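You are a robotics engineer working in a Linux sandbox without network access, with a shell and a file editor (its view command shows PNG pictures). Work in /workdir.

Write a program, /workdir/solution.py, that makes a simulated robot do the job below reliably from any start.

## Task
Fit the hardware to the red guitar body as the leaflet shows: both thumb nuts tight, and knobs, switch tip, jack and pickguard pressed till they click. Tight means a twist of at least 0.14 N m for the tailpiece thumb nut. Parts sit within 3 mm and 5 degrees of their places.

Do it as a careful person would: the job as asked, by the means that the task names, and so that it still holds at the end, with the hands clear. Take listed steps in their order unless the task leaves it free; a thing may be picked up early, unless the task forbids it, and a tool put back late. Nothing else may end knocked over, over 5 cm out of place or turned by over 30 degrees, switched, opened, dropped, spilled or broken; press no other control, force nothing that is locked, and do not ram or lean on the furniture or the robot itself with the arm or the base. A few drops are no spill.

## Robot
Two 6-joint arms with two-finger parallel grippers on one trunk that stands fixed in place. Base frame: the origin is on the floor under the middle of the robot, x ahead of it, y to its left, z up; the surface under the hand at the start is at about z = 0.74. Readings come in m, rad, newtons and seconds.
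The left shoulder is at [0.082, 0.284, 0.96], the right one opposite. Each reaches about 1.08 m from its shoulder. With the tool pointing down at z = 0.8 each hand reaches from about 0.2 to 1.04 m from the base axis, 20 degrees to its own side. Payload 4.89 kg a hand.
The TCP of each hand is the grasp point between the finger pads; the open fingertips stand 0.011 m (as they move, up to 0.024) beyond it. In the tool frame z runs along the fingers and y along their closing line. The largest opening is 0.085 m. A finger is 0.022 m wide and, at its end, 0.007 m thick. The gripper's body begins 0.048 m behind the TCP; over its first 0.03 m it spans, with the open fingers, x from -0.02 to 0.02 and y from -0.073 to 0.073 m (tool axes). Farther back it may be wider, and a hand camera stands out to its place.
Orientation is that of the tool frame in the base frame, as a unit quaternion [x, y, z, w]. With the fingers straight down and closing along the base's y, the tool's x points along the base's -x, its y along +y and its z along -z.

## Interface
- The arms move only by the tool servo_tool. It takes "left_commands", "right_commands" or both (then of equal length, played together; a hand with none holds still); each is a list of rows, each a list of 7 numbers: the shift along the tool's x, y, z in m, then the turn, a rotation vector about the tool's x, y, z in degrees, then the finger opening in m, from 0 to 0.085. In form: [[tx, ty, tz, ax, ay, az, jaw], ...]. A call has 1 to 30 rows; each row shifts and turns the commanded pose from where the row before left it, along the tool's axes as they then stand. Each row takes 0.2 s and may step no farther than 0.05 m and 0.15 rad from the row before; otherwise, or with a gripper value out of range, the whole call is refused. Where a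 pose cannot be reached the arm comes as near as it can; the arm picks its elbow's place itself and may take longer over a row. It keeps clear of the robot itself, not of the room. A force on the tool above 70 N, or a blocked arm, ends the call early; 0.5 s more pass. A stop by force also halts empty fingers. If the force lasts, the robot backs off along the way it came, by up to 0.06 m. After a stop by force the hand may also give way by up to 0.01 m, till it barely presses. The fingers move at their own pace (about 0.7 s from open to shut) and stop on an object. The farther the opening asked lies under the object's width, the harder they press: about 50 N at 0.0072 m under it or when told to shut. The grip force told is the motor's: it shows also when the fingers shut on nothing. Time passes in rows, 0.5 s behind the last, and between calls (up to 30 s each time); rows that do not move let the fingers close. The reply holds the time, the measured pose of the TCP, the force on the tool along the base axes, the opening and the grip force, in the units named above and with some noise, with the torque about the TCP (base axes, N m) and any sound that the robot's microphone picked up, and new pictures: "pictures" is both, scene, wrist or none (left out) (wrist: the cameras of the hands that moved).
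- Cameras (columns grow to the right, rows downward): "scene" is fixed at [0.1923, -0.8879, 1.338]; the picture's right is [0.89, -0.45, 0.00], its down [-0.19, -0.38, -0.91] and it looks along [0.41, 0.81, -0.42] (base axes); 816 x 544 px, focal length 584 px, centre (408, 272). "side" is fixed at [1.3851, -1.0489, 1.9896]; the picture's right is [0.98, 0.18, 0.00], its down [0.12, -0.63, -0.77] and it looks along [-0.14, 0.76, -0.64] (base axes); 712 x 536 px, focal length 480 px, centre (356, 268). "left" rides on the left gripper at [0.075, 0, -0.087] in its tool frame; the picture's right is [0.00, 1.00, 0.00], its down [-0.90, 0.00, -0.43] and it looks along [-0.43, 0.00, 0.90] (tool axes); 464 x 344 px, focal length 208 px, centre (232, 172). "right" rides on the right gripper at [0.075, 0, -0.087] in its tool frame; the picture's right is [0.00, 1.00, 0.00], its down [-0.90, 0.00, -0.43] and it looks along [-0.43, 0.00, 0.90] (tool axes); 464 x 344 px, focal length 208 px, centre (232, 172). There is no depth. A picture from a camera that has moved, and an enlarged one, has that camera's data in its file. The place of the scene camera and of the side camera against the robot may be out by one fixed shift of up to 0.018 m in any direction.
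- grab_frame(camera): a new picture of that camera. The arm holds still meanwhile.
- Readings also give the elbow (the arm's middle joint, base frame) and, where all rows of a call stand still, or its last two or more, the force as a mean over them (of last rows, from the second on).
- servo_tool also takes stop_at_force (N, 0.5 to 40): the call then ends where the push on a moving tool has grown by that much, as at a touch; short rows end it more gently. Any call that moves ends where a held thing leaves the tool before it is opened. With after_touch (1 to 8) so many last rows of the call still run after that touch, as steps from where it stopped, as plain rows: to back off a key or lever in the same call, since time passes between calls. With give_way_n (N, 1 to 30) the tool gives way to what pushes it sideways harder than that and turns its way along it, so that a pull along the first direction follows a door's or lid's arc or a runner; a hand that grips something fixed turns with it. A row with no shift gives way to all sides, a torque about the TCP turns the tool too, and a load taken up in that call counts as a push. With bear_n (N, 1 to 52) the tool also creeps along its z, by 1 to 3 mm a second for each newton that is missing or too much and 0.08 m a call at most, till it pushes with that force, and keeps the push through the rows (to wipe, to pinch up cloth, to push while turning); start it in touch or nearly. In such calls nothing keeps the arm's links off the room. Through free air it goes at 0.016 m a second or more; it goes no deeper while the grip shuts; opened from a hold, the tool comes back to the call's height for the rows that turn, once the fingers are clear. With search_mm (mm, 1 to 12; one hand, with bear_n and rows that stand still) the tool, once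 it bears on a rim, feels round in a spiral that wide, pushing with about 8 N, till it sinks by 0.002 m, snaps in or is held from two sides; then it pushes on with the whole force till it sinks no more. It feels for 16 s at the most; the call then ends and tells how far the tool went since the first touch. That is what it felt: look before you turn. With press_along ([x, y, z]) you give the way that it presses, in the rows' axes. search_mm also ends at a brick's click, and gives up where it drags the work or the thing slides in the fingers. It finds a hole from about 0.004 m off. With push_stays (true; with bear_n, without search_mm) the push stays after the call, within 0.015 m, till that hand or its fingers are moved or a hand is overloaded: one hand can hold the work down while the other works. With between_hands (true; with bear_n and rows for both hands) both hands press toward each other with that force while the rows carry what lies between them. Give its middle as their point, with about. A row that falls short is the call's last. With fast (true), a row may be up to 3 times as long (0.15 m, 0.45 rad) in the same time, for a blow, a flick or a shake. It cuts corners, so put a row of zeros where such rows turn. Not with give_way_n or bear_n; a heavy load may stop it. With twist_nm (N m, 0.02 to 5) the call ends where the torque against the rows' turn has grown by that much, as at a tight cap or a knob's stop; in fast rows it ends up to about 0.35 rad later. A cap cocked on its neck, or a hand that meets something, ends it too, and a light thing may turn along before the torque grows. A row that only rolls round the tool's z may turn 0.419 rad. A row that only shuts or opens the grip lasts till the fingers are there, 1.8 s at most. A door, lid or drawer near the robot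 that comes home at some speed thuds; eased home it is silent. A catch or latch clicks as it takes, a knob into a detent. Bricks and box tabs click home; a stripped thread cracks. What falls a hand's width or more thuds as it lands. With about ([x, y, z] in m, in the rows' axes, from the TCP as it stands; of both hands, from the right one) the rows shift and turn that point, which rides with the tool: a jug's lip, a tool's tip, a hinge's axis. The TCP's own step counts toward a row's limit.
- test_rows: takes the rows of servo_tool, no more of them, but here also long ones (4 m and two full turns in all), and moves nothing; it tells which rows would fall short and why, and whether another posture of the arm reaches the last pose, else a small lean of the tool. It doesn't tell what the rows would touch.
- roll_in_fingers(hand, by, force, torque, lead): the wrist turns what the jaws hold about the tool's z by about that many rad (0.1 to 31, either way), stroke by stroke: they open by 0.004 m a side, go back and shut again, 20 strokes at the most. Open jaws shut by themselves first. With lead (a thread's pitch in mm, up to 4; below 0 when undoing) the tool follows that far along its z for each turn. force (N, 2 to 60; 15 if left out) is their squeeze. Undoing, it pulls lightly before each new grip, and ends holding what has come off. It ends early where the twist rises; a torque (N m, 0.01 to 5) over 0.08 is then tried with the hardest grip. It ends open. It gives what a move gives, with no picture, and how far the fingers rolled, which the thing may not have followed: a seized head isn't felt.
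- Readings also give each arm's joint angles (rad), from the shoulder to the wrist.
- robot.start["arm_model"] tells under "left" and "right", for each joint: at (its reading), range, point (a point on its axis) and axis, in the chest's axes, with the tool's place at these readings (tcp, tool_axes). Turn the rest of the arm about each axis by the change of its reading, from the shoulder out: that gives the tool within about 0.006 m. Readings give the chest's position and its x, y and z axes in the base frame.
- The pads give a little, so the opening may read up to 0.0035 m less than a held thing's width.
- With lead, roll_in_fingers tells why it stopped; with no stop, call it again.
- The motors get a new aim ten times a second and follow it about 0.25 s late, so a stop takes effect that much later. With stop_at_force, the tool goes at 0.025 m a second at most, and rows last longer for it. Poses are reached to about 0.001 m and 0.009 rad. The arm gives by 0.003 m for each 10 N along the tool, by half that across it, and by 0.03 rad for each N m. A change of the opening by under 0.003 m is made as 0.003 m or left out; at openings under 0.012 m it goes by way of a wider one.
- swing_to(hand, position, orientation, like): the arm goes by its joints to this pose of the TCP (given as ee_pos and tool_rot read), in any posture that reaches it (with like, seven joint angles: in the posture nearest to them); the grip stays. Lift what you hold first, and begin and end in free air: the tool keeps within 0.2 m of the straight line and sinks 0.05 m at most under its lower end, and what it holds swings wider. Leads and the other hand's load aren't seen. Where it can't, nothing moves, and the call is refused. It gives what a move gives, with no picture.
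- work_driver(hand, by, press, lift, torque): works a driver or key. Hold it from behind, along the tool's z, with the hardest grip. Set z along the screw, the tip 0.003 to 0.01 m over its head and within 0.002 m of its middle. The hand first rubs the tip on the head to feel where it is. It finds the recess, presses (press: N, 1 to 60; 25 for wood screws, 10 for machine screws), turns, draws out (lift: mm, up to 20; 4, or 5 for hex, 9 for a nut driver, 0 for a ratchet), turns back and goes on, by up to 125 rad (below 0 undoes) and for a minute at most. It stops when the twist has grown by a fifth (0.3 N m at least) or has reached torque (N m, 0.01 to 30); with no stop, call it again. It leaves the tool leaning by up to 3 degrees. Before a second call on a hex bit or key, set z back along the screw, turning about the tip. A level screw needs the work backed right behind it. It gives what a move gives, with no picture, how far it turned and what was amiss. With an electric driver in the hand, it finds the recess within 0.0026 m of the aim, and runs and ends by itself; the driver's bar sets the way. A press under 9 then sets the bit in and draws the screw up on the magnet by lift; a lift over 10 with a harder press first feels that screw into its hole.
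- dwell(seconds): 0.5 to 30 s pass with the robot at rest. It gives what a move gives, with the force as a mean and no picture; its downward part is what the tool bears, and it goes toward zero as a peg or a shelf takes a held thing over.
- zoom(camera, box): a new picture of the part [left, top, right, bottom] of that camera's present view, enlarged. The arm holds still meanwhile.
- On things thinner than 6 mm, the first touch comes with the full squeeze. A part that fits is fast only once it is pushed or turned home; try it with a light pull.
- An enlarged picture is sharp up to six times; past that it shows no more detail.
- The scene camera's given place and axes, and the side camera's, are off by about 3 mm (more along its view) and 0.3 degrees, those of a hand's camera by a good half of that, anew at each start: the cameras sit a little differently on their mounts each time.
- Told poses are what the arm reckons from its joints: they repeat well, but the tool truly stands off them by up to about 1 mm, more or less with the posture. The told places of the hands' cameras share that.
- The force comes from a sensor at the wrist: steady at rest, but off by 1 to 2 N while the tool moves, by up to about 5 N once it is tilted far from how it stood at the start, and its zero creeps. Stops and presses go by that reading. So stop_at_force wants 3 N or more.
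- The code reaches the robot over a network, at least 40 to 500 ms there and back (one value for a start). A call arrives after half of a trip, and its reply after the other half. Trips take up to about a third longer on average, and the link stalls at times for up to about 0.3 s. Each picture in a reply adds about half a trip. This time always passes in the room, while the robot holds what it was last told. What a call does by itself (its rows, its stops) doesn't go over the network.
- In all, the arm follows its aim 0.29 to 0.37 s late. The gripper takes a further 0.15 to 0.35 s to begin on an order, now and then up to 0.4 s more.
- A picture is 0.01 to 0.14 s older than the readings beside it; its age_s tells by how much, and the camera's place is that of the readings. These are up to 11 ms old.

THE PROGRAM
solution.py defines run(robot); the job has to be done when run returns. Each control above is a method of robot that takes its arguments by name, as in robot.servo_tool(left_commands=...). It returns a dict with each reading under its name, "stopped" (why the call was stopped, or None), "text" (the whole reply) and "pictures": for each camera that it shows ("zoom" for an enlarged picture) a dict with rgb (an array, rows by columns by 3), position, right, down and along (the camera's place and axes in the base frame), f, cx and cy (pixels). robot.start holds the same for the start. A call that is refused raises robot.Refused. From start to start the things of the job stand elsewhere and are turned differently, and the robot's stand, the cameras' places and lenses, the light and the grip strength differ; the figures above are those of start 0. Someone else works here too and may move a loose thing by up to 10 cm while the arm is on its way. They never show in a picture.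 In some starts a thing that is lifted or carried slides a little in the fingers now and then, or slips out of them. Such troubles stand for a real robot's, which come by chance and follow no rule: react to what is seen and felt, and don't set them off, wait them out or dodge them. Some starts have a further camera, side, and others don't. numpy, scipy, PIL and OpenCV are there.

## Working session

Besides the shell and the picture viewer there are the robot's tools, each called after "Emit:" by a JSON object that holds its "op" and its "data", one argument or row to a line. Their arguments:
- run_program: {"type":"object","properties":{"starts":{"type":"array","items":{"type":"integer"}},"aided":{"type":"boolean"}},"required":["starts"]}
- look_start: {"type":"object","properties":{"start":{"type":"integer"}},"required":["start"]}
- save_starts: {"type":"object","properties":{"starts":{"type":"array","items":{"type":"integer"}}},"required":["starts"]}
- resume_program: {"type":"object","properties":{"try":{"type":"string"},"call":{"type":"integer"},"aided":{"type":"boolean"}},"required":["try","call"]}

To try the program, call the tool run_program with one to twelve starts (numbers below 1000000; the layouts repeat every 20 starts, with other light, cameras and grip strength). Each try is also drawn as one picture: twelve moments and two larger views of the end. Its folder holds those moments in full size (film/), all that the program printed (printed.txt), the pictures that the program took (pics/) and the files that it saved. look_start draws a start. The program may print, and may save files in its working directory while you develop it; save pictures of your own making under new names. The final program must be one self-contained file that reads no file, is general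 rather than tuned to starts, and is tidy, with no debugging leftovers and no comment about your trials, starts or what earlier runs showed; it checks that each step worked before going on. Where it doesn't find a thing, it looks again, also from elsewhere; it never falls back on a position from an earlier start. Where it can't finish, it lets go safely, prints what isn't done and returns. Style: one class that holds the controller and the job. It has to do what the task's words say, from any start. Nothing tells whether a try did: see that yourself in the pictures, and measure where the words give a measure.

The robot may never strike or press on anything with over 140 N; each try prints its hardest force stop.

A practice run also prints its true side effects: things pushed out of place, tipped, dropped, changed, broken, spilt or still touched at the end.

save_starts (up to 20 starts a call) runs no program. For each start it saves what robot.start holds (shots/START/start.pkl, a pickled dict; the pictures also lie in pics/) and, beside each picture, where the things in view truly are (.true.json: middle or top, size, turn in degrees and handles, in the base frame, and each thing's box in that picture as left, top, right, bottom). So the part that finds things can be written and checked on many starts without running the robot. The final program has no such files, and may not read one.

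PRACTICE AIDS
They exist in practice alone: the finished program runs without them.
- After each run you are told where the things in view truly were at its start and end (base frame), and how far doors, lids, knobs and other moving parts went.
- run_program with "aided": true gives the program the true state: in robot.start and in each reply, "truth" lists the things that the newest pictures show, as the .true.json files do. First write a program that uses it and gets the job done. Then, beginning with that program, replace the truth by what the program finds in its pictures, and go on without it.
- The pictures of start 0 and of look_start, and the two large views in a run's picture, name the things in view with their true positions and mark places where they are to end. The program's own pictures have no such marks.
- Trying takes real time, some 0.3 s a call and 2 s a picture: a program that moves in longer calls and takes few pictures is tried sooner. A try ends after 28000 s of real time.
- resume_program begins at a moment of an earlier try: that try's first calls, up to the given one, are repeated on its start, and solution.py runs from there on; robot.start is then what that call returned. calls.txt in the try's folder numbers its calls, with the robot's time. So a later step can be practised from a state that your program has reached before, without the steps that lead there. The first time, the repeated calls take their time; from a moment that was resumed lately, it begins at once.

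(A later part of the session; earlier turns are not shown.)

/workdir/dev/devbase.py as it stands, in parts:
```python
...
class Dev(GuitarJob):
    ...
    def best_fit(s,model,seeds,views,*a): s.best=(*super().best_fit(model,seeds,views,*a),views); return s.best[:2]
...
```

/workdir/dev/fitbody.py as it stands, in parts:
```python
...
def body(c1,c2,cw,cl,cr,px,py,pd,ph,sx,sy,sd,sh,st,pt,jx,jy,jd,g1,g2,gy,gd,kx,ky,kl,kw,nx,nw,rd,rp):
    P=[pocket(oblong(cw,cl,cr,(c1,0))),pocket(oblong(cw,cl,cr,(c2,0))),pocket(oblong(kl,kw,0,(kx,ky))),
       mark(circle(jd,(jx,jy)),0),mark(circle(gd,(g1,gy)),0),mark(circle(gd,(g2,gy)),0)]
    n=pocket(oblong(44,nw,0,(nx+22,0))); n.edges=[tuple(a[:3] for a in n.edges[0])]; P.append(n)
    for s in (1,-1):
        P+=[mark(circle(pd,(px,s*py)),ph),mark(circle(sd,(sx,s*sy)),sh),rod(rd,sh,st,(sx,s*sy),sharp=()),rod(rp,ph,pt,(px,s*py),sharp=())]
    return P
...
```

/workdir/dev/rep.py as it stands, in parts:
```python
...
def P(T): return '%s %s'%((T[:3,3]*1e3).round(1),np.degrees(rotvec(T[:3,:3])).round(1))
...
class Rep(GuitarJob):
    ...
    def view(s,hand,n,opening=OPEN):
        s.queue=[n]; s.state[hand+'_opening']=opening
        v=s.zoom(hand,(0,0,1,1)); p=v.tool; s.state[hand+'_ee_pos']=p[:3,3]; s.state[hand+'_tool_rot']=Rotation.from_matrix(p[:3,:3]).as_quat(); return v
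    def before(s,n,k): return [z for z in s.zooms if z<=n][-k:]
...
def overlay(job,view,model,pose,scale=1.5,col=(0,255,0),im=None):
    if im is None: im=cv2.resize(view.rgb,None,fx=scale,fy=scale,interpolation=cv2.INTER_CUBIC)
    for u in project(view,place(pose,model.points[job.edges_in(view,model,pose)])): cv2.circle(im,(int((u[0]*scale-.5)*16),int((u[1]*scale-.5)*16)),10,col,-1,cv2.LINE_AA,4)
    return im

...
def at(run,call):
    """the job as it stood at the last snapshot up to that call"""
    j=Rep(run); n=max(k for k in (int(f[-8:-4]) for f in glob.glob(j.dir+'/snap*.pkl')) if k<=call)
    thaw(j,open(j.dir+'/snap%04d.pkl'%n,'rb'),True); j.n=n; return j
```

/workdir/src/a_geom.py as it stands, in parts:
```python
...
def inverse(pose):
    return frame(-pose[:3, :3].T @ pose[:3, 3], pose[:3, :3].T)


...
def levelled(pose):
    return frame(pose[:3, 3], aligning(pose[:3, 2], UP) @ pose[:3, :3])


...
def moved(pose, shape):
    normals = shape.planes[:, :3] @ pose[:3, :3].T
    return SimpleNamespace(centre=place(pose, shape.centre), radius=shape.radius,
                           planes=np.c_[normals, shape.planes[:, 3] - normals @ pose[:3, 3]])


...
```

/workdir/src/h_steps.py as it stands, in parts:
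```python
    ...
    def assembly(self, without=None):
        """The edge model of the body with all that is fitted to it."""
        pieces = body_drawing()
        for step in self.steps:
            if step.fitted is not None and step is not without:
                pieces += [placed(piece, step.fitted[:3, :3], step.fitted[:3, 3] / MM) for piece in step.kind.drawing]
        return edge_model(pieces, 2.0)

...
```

```bash
cd /workdir && cat dev/devbase.py dev/x2.py dev/x3.py dev/y2.py dev/rep.py dev/lg.sh dev/ed.py; cat /tmp/t8.py; ls runs
```

```text
# ======================= development only
import time as _time, pickle as _pickle, traceback as _tb, resource as _res
np.set_printoptions(precision=1, suppress=True, linewidth=200)
NAMES={'black pickup':'black','cream pickup':'cream','bridge':'saddle','tailpiece':'stop tail','thumb nut':'nut','jack':'jack','control plate':'plate','knob':'knob','switch tip':'tip','pickguard':'guard','patch plug':'plug'}
def P(T): return '%s %s'%((T[:3,3]*1e3).round(1),np.degrees(rotvec(T[:3,:3])).round(1))
def overlay(job,name,view,model,pose,scale=1.5):
    im=cv2.resize(view.rgb,None,fx=scale,fy=scale,interpolation=cv2.INTER_CUBIC)
    if pose is not None:
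      for u in project(view,place(pose,model.points[job.edges_in(view,model,pose)])): cv2.circle(im,(int((u[0]*scale-.5)*16),int((u[1]*scale-.5)*16)),10,(0,255,0),-1,cv2.LINE_AA,4)
    cv2.imwrite('o%04d_%s.jpg'%(job.calls,name.replace(' ','_')),im[...,::-1])
KEEP='jaw held mount lens correction steps sightings loose mistaken tried_grips body bench clutter calibrated body_doubted lost scans stale vain_searches calls'.split()
def freeze(s,f):
    class Pk(_pickle.Pickler):
        def persistent_id(p,o): return o.name if isinstance(o,SimpleNamespace) and hasattr(o,'drawing') else None
    Pk(f).dump({**{k:getattr(s,k) for k in KEEP},'state':{k:v for k,v in s.state.items() if k!='pictures'}})
def thaw(s,f,state=False):
    class Up(_pickle.Unpickler):
        def persistent_load(p,n): return s.kinds[n]
    d=Up(f).load(); st=d.pop('state'); d.pop('failed_grips',0); s.__dict__.update(d)
    if state: s.state.update(st)
    s.map_ground(); s.map_terrain()
class Dev(GuitarJob):
    calls=0; goal=None; best=None
    def __init__(s,robot):
        s.logf=open('log.txt','w'); super().__init__(robot); _pickle.dump(dict(robot.start),open('start.pkl','wb'))
    def log(s,*a): print('[%d %.0fs]'%(s.calls,s.state['clock']),*a,file=s.logf,flush=True)
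    def F(s,h): return 'F %s w %.1f'%(np.array(s.state[h+'_force']),s.opening(h)*1e3)
    def truth(s,kind,point):
        T=[t for t in s.state.get('truth',[]) if NAMES[kind.name] in t['name'] and 'size' in t]
        if not T: return ''
        t=min(T,key=lambda t:np.linalg.norm(t['centre']-point)); return '| truth d %s tilt %s'%((point-t['centre'])*1e3,t['tilt'])
    def call(s,control,**a):
        r=super().call(control,**a); s.calls+=1
        extra=[l for l in r['text'].split('\n') if l and not l.startswith(('left','right','clock','chest','pictures','stopped: None','head pan','stops so far'))]
        txt=' | '.join(extra).replace('; the commanded pose is now the measured one','')
        if control!='zoom' and (extra or r['stopped']) and not (len(extra)==1 and 'changed by as much as was asked' in txt): s.log('  >',control,txt[:600])
        return r
    def report(s,t):
        s.log('TROUBLE',t)
        if type(t) is not RuntimeError: s.log('BUG',_tb.format_exc())
    def zoom(s,*a): s.last_view=super().zoom(*a); return s.last_view
    def look_round(s,*a): s.last_views=super().look_round(*a); return s.last_views
    def agreement(s,*a): s.last=super().agreement(*a); return s.last
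    def best_fit(s,model,seeds,views,*a): s.best=(*super().best_fit(model,seeds,views,*a),views); return s.best[:2]
    def identify(s,*a): s.seen=super().identify(*a); return s.seen
    def note_insert(s,h,what):
        if s.goal is not None: s.log('   ',what,(s.tool(h)[:3,3]-s.goal[:3,3])*1e3,s.F(h))
    def line_up(s,h,step):
        seat=super().line_up(h,step)
        if seat is not None: s.goal=seat@inverse(s.held[h].pose); s.note_insert(h,'over')
        return seat
    def reach_down(s,*a):
        s.goal=super().reach_down(*a); return s.goal
    def feel(s,h,*a):
        r=super().feel(h,*a); s.note_insert(h,'felt'); return r
    def bear_down(s,h,f,**o):
        super().bear_down(h,f,**o); s.note_insert(h,'searched' if o else 'pressed')
    def let_go(s,h):
        s.ease_off(h); a=s.tool(h); F=s.F(h); s.set_jaw(h,max(s.held[h].width,s.opening(h))+6*MM); s.log('    let go',F,'sprang',(s.tool(h)-a)[:3,3]*1e3); s.held[h]=None; s.withdraw(h)
    def screw_down(s,h):
        r=super().screw_down(h); s.note_insert(h,'screwed'); return r
    def advance(s,step):
        s.goal=None
        with open('snap%04d.pkl'%s.calls,'wb') as f: freeze(s,f)
        return super().advance(step)
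    def calibrate(s,h):
        r=super().calibrate(h); s.log('calibrate',h,r,P(s.correction[h])); return r
    def find_large(s,kind,*a):
        r=super().find_large(kind,*a); s.log(kind.name,'%.2f'%r[0],P(r[1])); return r
    def survey(s):
        t=_time.process_time(); h=sorted(s.stale); super().survey()
        s.log('SURVEY',h,'%.0fs'%(_time.process_time()-t),'; '.join('%s %s t%.0f %.2f/%.2f'%(p.kind.name,(p.pose[:3,3]*1e3).round(),angle(p.pose[:3,2],UP),p.share,p.rating) for p in s.loose if p.kind.grips and s.side_of(p.pose[:3,3]) in h),'| plugs',sum(not p.kind.grips for p in s.loose),'| missing',[k.name for k in s.kinds.values() if k.grips and s.missing(k)])
        s.map_terrain(); cv2.imwrite('o%04d_map.png'%s.calls,(np.clip((s.terrain.near[0:900,150:1450]-0.738)/0.06,0,1)*255).astype(np.uint8))
    def inspect(s,part):
        s.seen=s.last_views=None; was=part.pose
        try: return super().inspect(part)
        finally:
            if s.last_views:
                one=s.seen; p=part.pose if part.pose is not was else None
                if p is not None: s.log('inspect',part.kind.name,(p[:3,3]*1e3),'tilt %.1f'%angle(p[:3,2],UP),'share %.2f rating %.2f'%(one.share,one.rating) if one else '',s.truth(part.kind,p[:3,3]))
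                else: s.log('inspect',part.kind.name,part.pose[:3,3]*1e3,'NONE','%.2f %.2f'%(one.share,one.rating) if one else '',s.truth(part.kind,part.pose[:3,3]))
                overlay(s,'insp_'+part.kind.name,s.last_views[1],part.kind.model,p)
    def measure_offered(s,g,plan):
        s.best=None; held=s.held[g]; was=s.tool(g)@held.pose
        try: return super().measure_offered(g,plan)
        finally:
            if s.best:
                sh,pose,views=s.best; s.log('  offered %.2f'%sh,P(inverse(was)@pose),'at',pose[:3,3]*1e3,'taker in hand',P(inverse(plan.grip)),'leans %.0f %.0f'%tuple(angle(s.tool(h)[:3,2],-UP) for h in HANDS)); overlay(s,'offer_'+held.kind.name,views[2],held.kind.model,pose)
    def plan(s,part,step,h=None):
        t=_time.process_time(); p=super().plan(part,step,h)
        if p is None: s.log('plan NONE'); return p
        T=part.pose@p.approach
        s.log('plan',p.aim,p.hand,'cost %.1f lean %.0f grip lean %.0f width %.1f spread %.1f'%(p.cost,angle(T[:3,2],-UP),angle(p.grip[:3,2],-UP),p.width*1e3,p.spread*1e3),'in hand',P(inverse(p.grip)),'t %.0f'%(_time.process_time()-t)); return p
    def plan_push(s,part):
        r=super().plan_push(part); s.log('PUSH',r[0],'lean %.0f'%angle(r[1][:3,2],-UP),r[1][:3,3]*1e3,r[2]*1e3); return r
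    def grasp(s,h,kind,pose,plan):
        s.log('  last look %.2f'%s.last[0]); s.goal=None
        try: super().grasp(h,kind,pose,plan)
        except RuntimeError: s.log('  missed',s.F(h)); raise
    def pick(s,part,plan):
        s.last_view=None
        try: super().pick(part,plan)
        except RuntimeError:
            if s.last_view: s.log('last look %.2f'%s.last[0],s.F(plan.hand)); overlay(s,'last_'+part.kind.name,s.last_view,part.kind.model,part.pose)
            raise
    def measure_held(s,h):
        old=s.held[h].pose; r=super().measure_held(h); held=s.held[h]; d=(held.pose[:3,3]-old[:3,3])*1e3
        s.log('  held %.2f'%held.share,'SLID' if r else '',d,np.degrees(rotvec(held.pose[:3,:3]@old[:3,:3].T)),'w %.1f'%(s.opening(h)*1e3))
        if held.width>THIN: overlay(s,'held_'+held.kind.name,s.last_view,held.kind.model,held.pose)
        return r
    def refit_body(s,views,without=None):
        b=s.body
        try: super().refit_body(views,without)
        finally: s.log('  body %.2f'%s.best[0],P(inverse(b)@s.body))
    def set_down(s,h,step):
        s.goal=None; super().set_down(h,step); p=s.sightings[-1]; s.log('set down',p.pose[:3,3]*1e3,'tilt %.0f'%angle(p.pose[:3,2],UP),'lean %.0f'%angle(s.tool(h)[:3,2],-UP))
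    def fit_on_seat(s,kind,seat,views):
        r=super().fit_on_seat(kind,seat,views); s.exam=(*r,views); return r
    def examine(s,step):
        r=super().examine(step); sh,pose,views=s.exam; a,u,l=s.offsets(step,inverse(s.body)@pose)
        s.log('EXAM',step.kind.name,'ok' if r is not None else 'NONE','share %.2f aside %.1f above %.1f lean %.1f'%(sh,a*1e3,u*1e3,l),'fast' if step.fast else '',s.truth(step.kind,pose[:3,3])); overlay(s,'exam_'+step.kind.name,views[1],step.kind.model,pose); return r
    def is_there(s,step,views):
        r=super().is_there(step,views); s.log('REVIEW',step.kind.name,'%.2f'%s.exam[0],np.array(s.offsets(step,inverse(s.body)@s.exam[1]))*[1e3,1e3,1],'' if r else 'REOPENED'); return r
def drive(j,work):
    try: work()
    except Exception as e:
        j.log(_tb.format_exc()); print('END',repr(e)[:200])
    print('fitted',sum(s.fitted is not None for s in j.steps),'cpu %.0f'%_time.process_time(),'MB',_res.getrusage(0).ru_maxrss//1000)
def resumed(robot,run,snap):
    """the job of an earlier try, at one of its snapshots"""
    class Proxy:
        def __getattr__(p,n): return getattr(robot,n)
    r=Proxy(); d='/workdir/runs/'+run; r.start=_pickle.load(open(d+'/start.pkl','rb'))
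    j=Dev(r); thaw(j,open(d+'/snap%04d.pkl'%snap,'rb'),True); j.state.update({k:v for k,v in robot.start.items() if k!='pictures'}); return j
def run(robot):
    j=Dev(robot); drive(j,j.work)
# only some steps
def run(robot):
    j=Dev(robot)
    def work():
        j.take_bearings(); j.survey()
        for step in j.steps:
            part=[p for p in j.loose if p.kind is step.kind]
            if step.kind.name=='pickguard' or (step.kind.name in('bridge','control plate') and part and part[0].pose[2,2]<0.9) or (step.kind.name=='cream pickup' and part and part[0].pose[0,3]>0.98): j.persist(j.advance,step)
        for h in HANDS: j.park(h)
    drive(j,work)
def run(robot):
    j=resumed(robot,'014_start157',75)
    part=[p for p in j.loose if p.kind.name=='black pickup'][0]
    print('now',P(j.tool('left')),np.array(j.state['left_joint angles']).round(2).tolist())
    plan=j.plan(part,j.steps[0],'left'); goal=part.pose@plan.approach@frame((0,0,-0.04)); print('goal',P(goal),j.solve('left',goal).round(2).tolist())
    def test(goal):
        s=inverse(j.tool('left'))@goal
        r=robot.test_rows(left_commands=[[*s[:3,3].tolist(),*np.degrees(rotvec(s[:3,:3])).tolist(),0.05]]); print('   ',r['text'][:500].replace('\n',' | '))
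    test(goal); test(part.pose@plan.approach)
    j.map_terrain(without=part)
    index,tools,spreads,costs=j.pick_options(part)
    for k in np.argsort(costs)[:4]: print(P(tools[k])); test(tools[k])
    for x in (0.93,0.94,0.95,0.96,0.97,0.98,0.99,1.0):
        T=frame((x,0.267,0.778),pointing_down(0,0)); s=j.solve('left',T); print(x,s if s is None else s.round(2).tolist()); test(T)
"""offline replay of recorded runs"""
import sys,glob,os,pickle,json,re,time
sys.path.insert(0,'/workdir/dev')
exec(''.join(open(f).read() for f in sorted(glob.glob('/workdir/src/[a-y]_*.py'))))
from vis import load, sheet
np.set_printoptions(precision=1,suppress=True,linewidth=200)
def P(T): return '%s %s'%((T[:3,3]*1e3).round(1),np.degrees(rotvec(T[:3,:3])).round(1))
_K=[]
_cat=catalogue
def catalogue():
    if not _K: _K.append(_cat())
    return _K[0]
class Rob: Refused=KeyError
class Rep(GuitarJob):
    def __init__(s,run):
        s.dir=glob.glob('/workdir/runs/'+run+'*')[0]; s.start=int(s.dir.split('start')[1]); r=Rob()
        r.start=pickle.load(open(s.dir+'/start.pkl' if os.path.exists(s.dir+'/start.pkl') else f'/workdir/shots/{s.start}/start.pkl','rb'))
        super().__init__(r)
        s.zooms=[int(l.split()[0]) for l in open(s.dir+'/calls.txt') if l.split()[-1]=='zoom']
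        fs=sorted(glob.glob(s.dir+'/pics/*_zoom.png'),key=lambda f:int(os.path.basename(f).split('_')[0]))
        s.files=dict(zip(s.zooms,fs)); s.queue=[]
    def truth(s):
        out=[]
        for f in [g for k in range(s.start%20,1000,20) for g in glob.glob(f'/workdir/shots/{k}/pics/*.true.json')]:
            d=json.load(open(f)); d=d if isinstance(d,list) else d['things']
            for t in d:
                if not any(t['name']==u['name'] and t.get('centre')==u.get('centre') for u in out): out.append(t)
        return out
    def call(s,control,**a):
        assert control=='zoom'
        return {'pictures':{'zoom':load(s.files[s.queue.pop(0)])}}
    def view(s,hand,n,opening=OPEN):
        s.queue=[n]; s.state[hand+'_opening']=opening
        v=s.zoom(hand,(0,0,1,1)); p=v.tool; s.state[hand+'_ee_pos']=p[:3,3]; s.state[hand+'_tool_rot']=Rotation.from_matrix(p[:3,:3]).as_quat(); return v
    def before(s,n,k): return [z for z in s.zooms if z<=n][-k:]
    def restore(s,n):
        d=pickle.load(open(s.dir+'/snap%04d.pkl'%n,'rb')); thaw(s,d)
def overlay(job,view,model,pose,scale=1.5,col=(0,255,0),im=None):
    if im is None: im=cv2.resize(view.rgb,None,fx=scale,fy=scale,interpolation=cv2.INTER_CUBIC)
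    for u in project(view,place(pose,model.points[job.edges_in(view,model,pose)])): cv2.circle(im,(int((u[0]*scale-.5)*16),int((u[1]*scale-.5)*16)),10,col,-1,cv2.LINE_AA,4)
    return im

NAMES={'black pickup':'black','cream pickup':'cream','bridge':'saddle','tailpiece':'stop tail','thumb nut':'nut','jack':'jack','control plate':'plate','knob':'knob','switch tip':'tip','pickguard':'guard','patch plug':'plug'}
def bearings(j):
    z=j.zooms; views=[]
    for k,h in enumerate(HANDS):
        j.view(h,z[3*k]); j.queue=list(z[3*k:3*k+2]); assert j.calibrate(h); views.append(j.view(h,z[3*k+2]))
    assert j.find_body(views)
    j.find_bench(views); return views
def survey_views(j,hand,end):
    ns=j.before(end,24); return [[j.view(hand,n) for n in ns[6*k:6*k+6]] for k in range(4)]
def ortho(j,views,x0,x1,y0,y1,z,res=0.0006):
    xs=np.arange(x1,x0,-res); ys=np.arange(y1,y0,-res)
    X=np.stack([*np.meshgrid(xs,ys,indexing='ij'),np.full((len(xs),len(ys)),z)],-1); im=np.zeros((len(xs),len(ys),3),np.uint8)
    for v in views:
        px=project(v,X); m=((px>0)&(px<v.rgb.shape[1::-1])).all(2); im[m]=sample(v.rgb,px)[m]
    return im,(lambda p:(int(round((y1-p[1])/res)),int(round((x1-p[0])/res))))
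import pickle as _pickle
_src=open('/workdir/dev/devbase.py').read(); exec(_src[_src.index('KEEP='):_src.index('class Dev')])
def at(run,call):
    """the job as it stood at the last snapshot up to that call"""
    j=Rep(run); n=max(k for k in (int(f[-8:-4]) for f in glob.glob(j.dir+'/snap*.pkl')) if k<=call)
    thaw(j,open(j.dir+'/snap%04d.pkl'%n,'rb'),True); j.n=n; return j
#!/bin/bash
# lg.sh run from to
grep -v "head pan" runs/$1/log.txt | awk -v a=$2 -v b=$3 '{n=substr($1,2)+0; if ($1 !~ /^\[/ || (n>=a && n<=b)) print}' | sed -e 's/stopped in row [0-9]* (\(left\|right\) hand): //' -e 's/servo_tool //' -e 's/tool went since the first touch//' | cut -c1-${4:-230}
def sub(f,old,new):
    f='/workdir/src/'+f if not f.startswith(('/','dev/')) else f
    s=open(f).read(); assert s.count(old)==1,(f,s.count(old),old[:60]); open(f,'w').write(s.replace(old,new))
def cut(f,a,b,new):
    f='/workdir/src/'+f if not f.startswith(('/','dev/')) else f
    s=open(f).read(); assert s.count(a)==1,(f,s.count(a),a); i=s.index(a); k=s.index(b,i) if b else len(s); open(f,'w').write(s[:i]+new+s[k:])
exec(open('/workdir/dev/rep.py').read())
import collections
for run,call in (('018_start164',620),('018_start172',625),('018_start163',860)):
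    j=at(run,call); step=j.steps[11]
    part=[p for p in j.loose if p.kind.name=='switch tip'][0]; kind=part.kind; print(run,P(part.pose),part.pose[:3,2].round(2).tolist())
    j.map_terrain(without=part)
    print('ground',j.terrain.ground[j.cells(part.pose[:3,3])]*1e3,'near',j.terrain.near[j.cells(part.pose[:3,3])]*1e3,'gap',j.height_over(j.terrain.ground, part.pose[None], part.kind.skin)*1e3)
    index,tools,spreads,costs=j.pick_options(part)
    print(len(index))
    for k in np.argsort(costs)[:12]:
        T=tools[k]; g=kind.grips.pose[index[k]]
        print('%.1f'%costs[k],'lean %.0f grip lean %.0f'%(angle(T[:3,2],-UP),angle(g[:3,2],-UP)),'spread %.0f'%(spreads[k]*1e3),T[:3,3]*1e3,[j.can_take(h,T,spreads[k]) for h in HANDS])
    print('lean of grips',collections.Counter(np.degrees(np.arccos(-kind.grips.pose[index][:,2,2])).round().tolist()))
    j.map_terrain(); r,c=j.cells(part.pose[:3,3])
    cv2.imwrite('/tmp/m_%s.png'%run,cv2.resize((np.clip((j.terrain.near[r-120:r+120,c-120:c+120]-0.738)/0.04,0,1)*255).astype(np.uint8),None,fx=2,fy=2))
cv2.imwrite('/workdir/view/a.png',np.hstack([cv2.imread('/tmp/m_%s.png'%r) for r in ('018_start164','018_start172','018_start163')]))
002_start5
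003_start5
004_start0
005_start0
006_start0
006_start19
007_start21
007_start22
007_start23
007_start24
007_start25
007_start26
007_start28
007_start34
007_start35
007_start36
007_start37
007_start38
008_start40
008_start47
008_start50
008_start51
009_start7
010_start107
011_start100
011_start101
011_start102
011_start103
011_start104
011_start105
011_start106
011_start108
011_start109
011_start110
011_start111
011_start112
013_start123
013_start128
013_start130
013_start136
013_start138
013_start139
014_start140
014_start142
014_start145
014_start151
014_start153
014_start155
014_start157
014_start158
015_start140
016_start140
017_start157
018_start163
018_start164
018_start166
018_start167
018_start169
018_start171
018_start172
018_start177
```

```bash
cd /workdir && ls runs/018_start167 | grep -v -E "^(o0|snap)" ; cat runs/018_start167/printed.txt | head -40; grep -H -E "EXAM switch tip" runs/*/log.txt | cut -c1-220
```

```text
calls.txt
film
film.png
log.txt
pics
printed.txt
solution.py
start.pkl
All the hardware is fitted.
fitted 13 cpu 172 MB 433
runs/010_start107/log.txt:[587 1282s] EXAM switch tip ok share 0.64 aside 0.8 above 0.0 lean 2.9 clicked | truth d [-1.2  1.7  0.1] tilt 2
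runs/011_start101/log.txt:[666 1511s] EXAM switch tip ok share 0.57 aside 0.4 above 0.2 lean 2.9 clicked | truth d [-0.8 -0.5 -0.2] tilt 3
runs/011_start109/log.txt:[688 1399s] EXAM switch tip NONE share 0.32 aside 0.6 above 1.5 lean 1.9 clicked | truth d [0.7 0.1 1.9] tilt 2
runs/011_start110/log.txt:[1030 1954s] EXAM switch tip ok share 0.64 aside 0.4 above -0.1 lean 1.5 clicked | truth d [ 0.6  0.4 -0.6] tilt 2
runs/014_start140/log.txt:[699 1566s] EXAM switch tip ok share 0.69 aside 0.4 above -0.1 lean 0.3 fast | truth d [ 0.2 -0.4 -0.4] tilt 0
runs/014_start142/log.txt:[698 1396s] EXAM switch tip ok share 0.70 aside 0.3 above 1.4 lean 0.1 fast | truth d [-1.7 -0.7  0.2] tilt 2
runs/014_start145/log.txt:[843 1572s] EXAM switch tip ok share 0.57 aside 0.8 above 0.1 lean 2.0 fast | truth d [-0.8 -0.5 -0.2] tilt 4
runs/014_start153/log.txt:[632 1402s] EXAM switch tip ok share 0.61 aside 0.5 above -0.1 lean 0.1 fast | truth d [ 0.4  0.5 -0. ] tilt 0
runs/014_start155/log.txt:[662 1344s] EXAM switch tip ok share 0.74 aside 0.3 above 0.4 lean 2.3 fast | truth d [-0.2  0.7  0.1] tilt 2
runs/014_start158/log.txt:[1006 2363s] EXAM switch tip ok share 0.72 aside 0.1 above 0.2 lean 0.1 fast | truth d [ 1.2  0.6 -0.6] tilt 0
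runs/018_start166/log.txt:[664 1505s] EXAM switch tip ok share 0.68 aside 0.4 above 0.0 lean 0.1 fast | truth d [ 0.2 -0.2  0.3] tilt 0
runs/018_start167/log.txt:[645 1428s] EXAM switch tip ok share 0.66 aside 1.0 above 0.6 lean 4.3 fast | truth d [ 0.2 -0.5  1.6] tilt 4
runs/018_start169/log.txt:[709 1493s] EXAM switch tip NONE share 0.36 aside 2.4 above 6.3 lean 3.6  | truth d [-0.3  0.8  1.6] tilt 31
runs/018_start169/log.txt:[835 1648s] EXAM switch tip NONE share 0.35 aside 2.1 above 6.8 lean 0.5  | truth d [-2.1  2.1  1.1] tilt 31
runs/018_start169/log.txt:[960 1802s] EXAM switch tip NONE share 0.35 aside 2.1 above 6.9 lean 1.7  | truth d [-2.1  2.   1.1] tilt 31
runs/018_start169/log.txt:[1143 2023s] EXAM switch tip NONE share 0.36 aside 2.2 above 6.6 lean 1.8  | truth d [-2.   2.1  0.7] tilt 31
runs/018_start169/log.txt:[1268 2181s] EXAM switch tip NONE share 0.35 aside 2.1 above 6.8 lean 0.7  | truth d [-2.1  2.1  0.7] tilt 31
runs/018_start169/log.txt:[1451 2405s] EXAM switch tip NONE share 0.36 aside 2.2 above 7.0 lean 1.4  | truth d [-2.1  2.1  1.3] tilt 31
runs/018_start169/log.txt:[1576 2560s] EXAM switch tip NONE share 0.36 aside 2.1 above 6.7 lean 1.1  | truth d [-2.2  2.   0.9] tilt 31
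runs/018_start171/log.txt:[721 1422s] EXAM switch tip ok share 0.70 aside 0.4 above -0.1 lean 0.2 fast | truth d [-0.1  0.5  0.1] tilt 1
runs/018_start177/log.txt:[865 1766s] EXAM switch tip ok share 0.65 aside 0.3 above 0.0 lean 0.0 fast | truth d [-1.2 -0.9 -0.1] tilt 1
```

```bash
cd /workdir && for r in 018_start167 018_start166 018_start171 018_start177 018_start169; do echo == $r; n=$(grep -E "inspect switch tip" runs/$r/log.txt | head -1 | sed 's/^\[\([0-9]*\).*/\1/'); dev/lg.sh $r $n $((n+60)) 200 | head -36; done
```

```text
== 018_start167
[604 1354s] inspect switch tip [ 688.  -247.5  755.6] tilt 90.0 share 0.82 rating 0.50 | truth d [ 0.  -0.5  0.6] tilt 90
[604 1354s] plan seat right cost 13.3 lean 31 grip lean 60 width 11.8 spread 26.0 in hand [ 6.  -0.  22.8] [ 31.3 116.8  18.1] t 0
[607 1360s]   last look 0.82
[619 1383s]   held 0.77  [-0.8  0.  -0. ] [-0.1  0.2 -0.2] w 11.3
[626 1395s]   body 0.74 [-0.2  0.8  0.8] [-0.   0.  -0.2]
[627 1395s]   held 0.63  [-0.  -0.   0.1] [0.  0.1 0. ] w 11.3
[631 1404s]     over [ 0.3 -0.8 12.5] F [-1.  -1.2  1.7] w 11.3
[632 1406s]     felt [ 0.5 -0.5  7.3] F [-0.5 -1.3  3.4] w 11.3
[633 1409s]     felt [ 0.5 -0.6  7.3] F [-0.7 -1.9  2.8] w 11.3
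[634 1413s]   > the right : [0.0009, -0.0004, -0.0073] | heard: snap | it sank and bears again, or is held from two sides
[634 1413s]     searched [ 1.  -1.  -3.2] F [-3.8 -1.5  5. ] w 11.3
[635 1416s]     let go F [-3.8 -1.5  5. ] w 11.3 sprang [ 0.1 -0.1  0.3]
[645 1428s]   body 0.65 [ 0.3 -0.3 -1. ] [ 0. -0.  0.]
[645 1428s] EXAM switch tip ok share 0.66 aside 1.0 above 0.6 lean 4.3 fast | truth d [ 0.2 -0.5  1.6] tilt 4
[651 1438s] inspect pickguard [ 613.4 -270.3  759.9] tilt 1.7 share 0.87 rating 0.59 | truth d [0.4 0.7 1.9] tilt 2
[651 1438s] plan seat right cost 2.9 lean 2 grip lean 0 width 43.7 spread 58.0 in hand [20.   2.4 20.4] [-180.   -0.   -0.] t 1
[654 1447s]   last look 0.93
== 018_start166
[618 1421s] inspect switch tip [ 714.6 -297.8  755.4] tilt 90.1 share 0.83 rating 0.37 | truth d [-0.4  0.2  0.4] tilt 90
[618 1421s] plan seat right cost 11.1 lean 45 grip lean 45 width 11.8 spread 26.0 in hand [ 6.  -0.  24.7] [-17.6 134.1  -7.3] t 0
[621 1427s]   last look 0.73
[633 1451s]   held 0.71  [-0.3 -0.1  0.1] [-0.   0.8 -0. ] w 11.2
[640 1464s]   body 0.69 [ 0.2 -0.7 -0.5] [ 0.   0.1 -0. ]
[641 1464s]   held 0.55  [ 0.1 -0.   0.1] [-0.1 -0.1 -0.1] w 11.2
[645 1474s]     over [ 0.3  0.4 12.3] F [0.1 1.4 1.3] w 11.2
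[646 1476s]     felt [0.5 0.  5.4] F [-0.4  1.8  1.9] w 11.2
[647 1480s]   > heard: snap
[647 1480s]     felt [ 0.8 -0.2  0.3] F [ 0.3  2.3 11.5] w 11.2
[653 1491s]     pressed [ 1.6 -0.3  0.2] F [-0.8  1.4  4.5] w 11.2
[654 1493s]     let go F [-0.8  1.4  4.5] w 11.2 sprang [ 0.1  0.3 -1.1]
[664 1505s]   body 0.60 [0.  1.1 0.4] [ 0.  -0.1 -0. ]
[664 1505s] EXAM switch tip ok share 0.68 aside 0.4 above 0.0 lean 0.1 fast | truth d [ 0.2 -0.2  0.3] tilt 0
[670 1514s] inspect pickguard [ 566.4 -141.9  758. ] tilt 31.3 share 0.66 rating 0.42 | truth d [-0.6  1.1  1. ] tilt 31
[670 1514s] plan pass right cost 16.3 lean 35 grip lean 90 width 2.5 spread 59.0 in hand [-20.    6.8  33.1] [90.  0.  0.] t 13
[673 1536s]   last look 0.75
== 018_start171
[676 1349s] inspect switch tip [ 728.5 -299.8  755.2] tilt 91.3 share 0.79 rating 0.34 | truth d [-0.5  0.2  0.2] tilt 90
[676 1349s] plan seat right cost 12.1 lean 31 grip lean 60 width 11.8 spread 26.0 in hand [ 3.   0.  23.6] [  0. 120.   0.] t 0
[679 1354s]   last look 0.73
[691 1376s]   held 0.78  [-0.5 -0.2  0. ] [0.4 0.6 0.6] w 11.2
[698 1387s]   body 0.70 [ 1.1 -0.4  0.1] [ 0.   0.  -0.2]
[699 1387s]   held 0.80  [-0.1 -0.   0.1] [0.3 0.4 0.4] w 11.2
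[703 1395s]     over [ 0.6 -0.4 12.4] F [-0.6 -1.2  0.2] w 11.2
[704 1398s]     felt [ 0.6 -0.3  4.5] F [-1.6 -1.2  0.8] w 11.2
[705 1400s]   > heard: snap
[705 1400s]     felt [ 0.7 -0.  -0.8] F [ 0.5 -1.8  8.8] w 11.2
[710 1409s]     pressed [ 1.1 -0.3 -2.9] F [-0.1  3.7  5. ] w 11.2
[711 1412s]     let go F [-0.1  3.7  5. ] w 11.2 sprang [0.  0.  0.1]
[721 1422s]   body 0.64 [-1.   0.5 -0.5] [-0.   0.   0.3]
[721 1422s] EXAM switch tip ok share 0.70 aside 0.4 above -0.1 lean 0.2 fast | truth d [-0.1  0.5  0.1] tilt 1
[727 1430s] inspect pickguard [ 556.  -251.9  755.1] tilt 12.4 share 0.81 rating 0.57 | truth d [-1.   1.1  1.1] tilt 12
[727 1430s] plan seat right cost 5.2 lean 13 grip lean 15 width 43.7 spread 58.0 in hand [21.1  2.4 21.5] [178.5   0.  -23.5] t 1
[730 1437s]   last look 0.90
== 018_start177
[822 1683s] inspect switch tip [ 610.4 -283.4  755.1] tilt 90.3 share 0.78 rating 0.46 | truth d [-0.6 -0.4  0.1] tilt 90
[822 1683s] plan seat right cost 8.9 lean 46 grip lean 45 width 11.8 spread 26.0 in hand [-3.   0.  22.9] [128.7 -74.3 -53.3] t 0
[826 1693s]   last look 0.89
[838 1716s]   held 0.79  [-1.1 -0.  -0.3] [ 0.   0.2 -0. ] w 11.2
[846 1732s]   body 0.60 [-0.3 -0.1 -0.6] [0.  0.  0.1]
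[847 1732s]   held 0.91  [-0.   0.  -0.1] [-0.  -0.1  0. ] w 11.2
[851 1741s]     over [-0.2 -0.5 11.5] F [ 1.3 -0.7 -3.1] w 11.2
[852 1743s]     felt [-0.1 -0.4  9.5] F [ 1.5 -0.6 -3.5] w 11.2
[853 1745s]     felt [-0.1 -0.6  9.4] F [ 1.  -0.4 -2.4] w 11.2
[854 1751s]   > the right : [0.0005, 0.0, -0.0128] | heard: snap | it sank and bears again, or is held from two sides
[854 1751s]     searched [ 0.2 -0.7 -3.6] F [-1.4 -0.3  0.6] w 11.2
[855 1754s]     let go F [-1.4 -0.3  0.6] w 11.2 sprang [-0.1 -0.2  0.2]
[865 1766s]   body 0.67 [0.1 0.1 0.3] [-0.  -0.  -0.2]
[865 1766s] EXAM switch tip ok share 0.65 aside 0.3 above 0.0 lean 0.0 fast | truth d [-1.2 -0.9 -0.1] tilt 1
[871 1775s] inspect pickguard [ 706.1 -350.4  758.5] tilt 5.9 share 0.80 rating 0.41 | truth d [ 0.1 -0.4  0.5] tilt 7
[871 1775s] plan seat right cost 4.0 lean 6 grip lean 0 width 43.7 spread 58.0 in hand [20.   2.4 23.9] [-180.   -0.   -0.] t 3
[874 1783s]   last look 0.93
== 018_start169
[663 1413s] inspect switch tip [588.5 -99.8 746.5] tilt 90.2 share 0.76 rating 0.43 | truth d [ 1.5 -0.8  0.5] tilt 90
[663 1413s] plan seat right cost 11.0 lean 46 grip lean 45 width 11.8 spread 26.0 in hand [ 6.   0.  24.7] [  0. 135.   0.] t 0
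[666 1419s]   last look 0.82
[678 1441s]   held 0.69 SLID [-3.5  0.2  4.9] [ 0.3 -0.8  0.3] w 11.2
[685 1455s]   body 0.62 [-0.8  0.6  0.2] [-0.  -0.1  0.2]
[686 1455s]   held 0.65  [ 0.2 -0.1 -0. ] [-0.2  0.1 -0.2] w 11.2
[690 1463s]     over [-0.  -0.3 11.9] F [-1.8  0.7  0.3] w 11.2
[691 1467s]     felt [-0.1 -0.7  2.2] F [-1.7  0.9  0.9] w 11.2
[698 1479s]     pressed [ 2.8 -1.9 -9.3] F [-1.6  0.8  3.2] w 11.2
[699 1481s]     let go F [-1.6  0.8  3.2] w 11.2 sprang [ 0.1  0.  -0.8]
[709 1493s]   body 0.59 [ 0.8 -0.2 -0.6] [ 0.1  0.1 -0.2]
[709 1493s] EXAM switch tip NONE share 0.36 aside 2.4 above 6.3 lean 3.6  | truth d [-0.3  0.8  1.6] tilt 31
[709 1493s] TROUBLE the switch tip is not on its seat
```

```bash
cd /workdir && for r in runs/01[0-8]_*; do [ -f $r/log.txt ] && awk -v r=$(basename $r) '/plan seat/{pl=$0} /EXAM (knob|switch tip|jack)/{split(pl,a," "); print r, $4, "griplean", a[12], $(NF-1), $NF, ($0 ~ /NONE/ ? "NONE":"")}' $r/log.txt; done | awk '{k=$2" gl"$4; n[k]++; t[k]=t[k]" "$6$7} END{for(k in n) print k, n[k], ":", t[k]}' | sort
```

```text
jack gl0 18 :  0 0 0 0 0 0 0 0 0 0 0 0 0 0 0 0 0 0
jack gl15 5 :  0 0 0 0 0
knob gl0 48 :  0 0 0 0 0 0 0 0 0 0 0 0 0 0 0 0 0 0 0 0 0 0 0 0 0 0 0 0 0 0 0 0 0 0 0 0 0 0 0 0 0 0 0 0 0 0 0 0
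knob gl15 6 :  0 0 0 0 0 0
knob gl45 1 :  0
switch gl30 1 :  0
switch gl45 17 :  2 3 2NONE 2 4 0 2 0 0 31NONE 31NONE 31NONE 31NONE 31NONE 31NONE 31NONE 1
switch gl60 3 :  2 4 1
```

```bash
cd /workdir && dev/lg.sh 018_start177 570 640 220; echo; dev/lg.sh 018_start166 425 480 220
```

```text
[577 1279s]   held 0.75  [-0.9 -0.1 -0.1] [ 0.4 -0.3 -0.2] w 28.8
[584 1292s]   body 0.84 [0.3 2.2 0.7] [ 0.  -0.   0.2]
[585 1292s]   held 0.82  [0.5 0.2 0. ] [-0.6  0.2  0.1] w 28.8
[589 1300s]     over [ 0.4 -0.1 16.8] F [-0.2 -0.6 -1.2] w 28.8
[590 1302s]     felt [-0.4  0.4 13.2] F [-1.3 -0.3 -0.3] w 28.8
[591 1305s]     felt [-0.7  0.6 13. ] F [-1.2 -0.9  0.7] w 28.8
[592 1308s]   > the right : [-0.0008, -0.0001, -0.0107] | it sank and bears again, or is held from two sides
[592 1308s]     searched [-1.2  0.5  2.2] F [ 0.8 -0.6  0.9] w 28.8
[593 1310s]     let go F [ 0.8 -0.6  0.9] w 28.8 sprang [0. 0. 0.]
[603 1322s]   body 0.32 [0. 0. 0.] [0. 0. 0.]
[603 1322s] TROUBLE the body is not where it was expected
[608 1337s] body 0.47 [787.3 -47.3 788.2] [  0.3   0.2 -90.9]
[618 1354s]   body 0.48 [ 2.3 -3.4 -1. ] [-0.  -0.4  0.6]
[618 1354s] EXAM control plate ok share 0.78 aside 0.4 above 0.5 lean 0.4  | truth d [-1.1 -0.4  1.1] tilt 0
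[624 1364s] inspect knob [ 818.3 -332.6  757.6] tilt 1.0 share 0.65 rating 0.39 | truth d [-0.7 -0.6  0.6] tilt 0
[624 1364s] plan seat right cost 1.8 lean 1 grip lean 0 width 22.0 spread 36.0 in hand [ 0.   0.  18.7] [  -0. -180.   -0.] t 1
[627 1370s]   last look 0.74
[639 1393s]   held 0.82  [-0.3 -0.  -0.1] [ 0.2 -0.1 -0. ] w 22.0

[428 1077s]   body 0.73 [-1.2  0.8 -0.2] [ 0. -0.  0.]
[429 1077s]   held 0.79  [ 0.4 -0.  -0.5] [ 0.1  0.5 -0.1] w 28.9
[433 1086s]     over [ 0.2 -0.1 17. ] F [-0.6  0.  -0.4] w 28.9
[434 1089s]     felt [-0.1 -0.6 13.9] F [-0.5 -0.4  0.4] w 28.9
[435 1091s]     felt [-0.2 -0.6 13.8] F [-0.4 -0.4  0.4] w 28.9
[436 1094s]   > the right : [-0.0009, -0.001, -0.0108] | it sank and bears again, or is held from two sides
[436 1094s]     searched [-1.1 -1.8  3. ] F [-1.2 -0.2  1.8] w 28.9
[437 1096s]     let go F [-1.2 -0.2  1.8] w 28.9 sprang [0. 0. 0.]
[447 1108s]   body 0.39 [0. 0. 0.] [0. 0. 0.]
[447 1108s] TROUBLE the body is not where it was expected
[452 1122s] body 0.42 [737.2 -49.7 787.9] [  0.3   0.2 -91. ]
[462 1139s]   body 0.41 [-0.7 -2.3 -0.6] [-0.1 -0.4  1.1]
[462 1139s] EXAM control plate ok share 0.77 aside 0.3 above 1.0 lean 0.4  | truth d [-0.5 -0.1  1.8] tilt 0
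[468 1150s] inspect knob [ 759.5 -315.3  757.8] tilt 0.1 share 0.65 rating 0.38 | truth d [-0.5 -0.3  0.8] tilt 0
[468 1150s] plan seat right cost 1.5 lean 0 grip lean 0 width 22.0 spread 36.0 in hand [ 0.  -0.  18.7] [  23.5 -178.5   -0. ] t 1
[471 1155s]   last look 0.66
```

```bash
cd /workdir && cat > /tmp/t9.py <<'E'
exec(open('/workdir/dev/rep.py').read())
ims=[]
for run,call in (('018_start177',603),('018_start166',447)):
    j=at(run,call-3); step=j.steps[7]; print(j.n,step.hand)
    views=[j.view(step.hand,n) for n in j.before(call,6)]
    model=j.assembly(step); seeds=[levelled(j.body)]; spreads=(3, 3, 1, 0.04, 0.04, 1)
    share,pose=j.best_fit(model,seeds,views[::2],(3,2,1.2,.8,.5),spreads); print(share,P(inverse(j.body)@pose))
    ims+=[overlay(j,v,model,pose,1.0) for v in views[::2]]
    for v in views[::2]: v.blockers+=[moved(j.body@step.placed,s) for s in step.kind.model.solids.values()]
    share,pose=j.best_fit(model,seeds,views[::2],(3,2,1.2,.8,.5),spreads); print(share,P(inverse(j.body)@pose))
im=np.vstack([np.hstack(ims[:3]),np.hstack(ims[3:])]); cv2.imwrite('/workdir/view/a.png',im[...,::-1]); print(im.shape)
E
OMP_NUM_THREADS=1 python3 /tmp/t9.py
```

```text
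594 right
0.44929004897950786 [-0.  -2.1 -0.2] [-0.  -0.  -0.2]
0.655091526488902 [-0.  -2.1 -0.2] [-0.  -0.  -0.2]
438 right
0.3918208732098205 [ 1.2 -0.3 -0.2] [-0.  -0.1  0.2]
0.5728758627219169 [ 1.2 -0.3 -0.2] [-0.  -0.1  0.2]
(688, 1392, 3)
```

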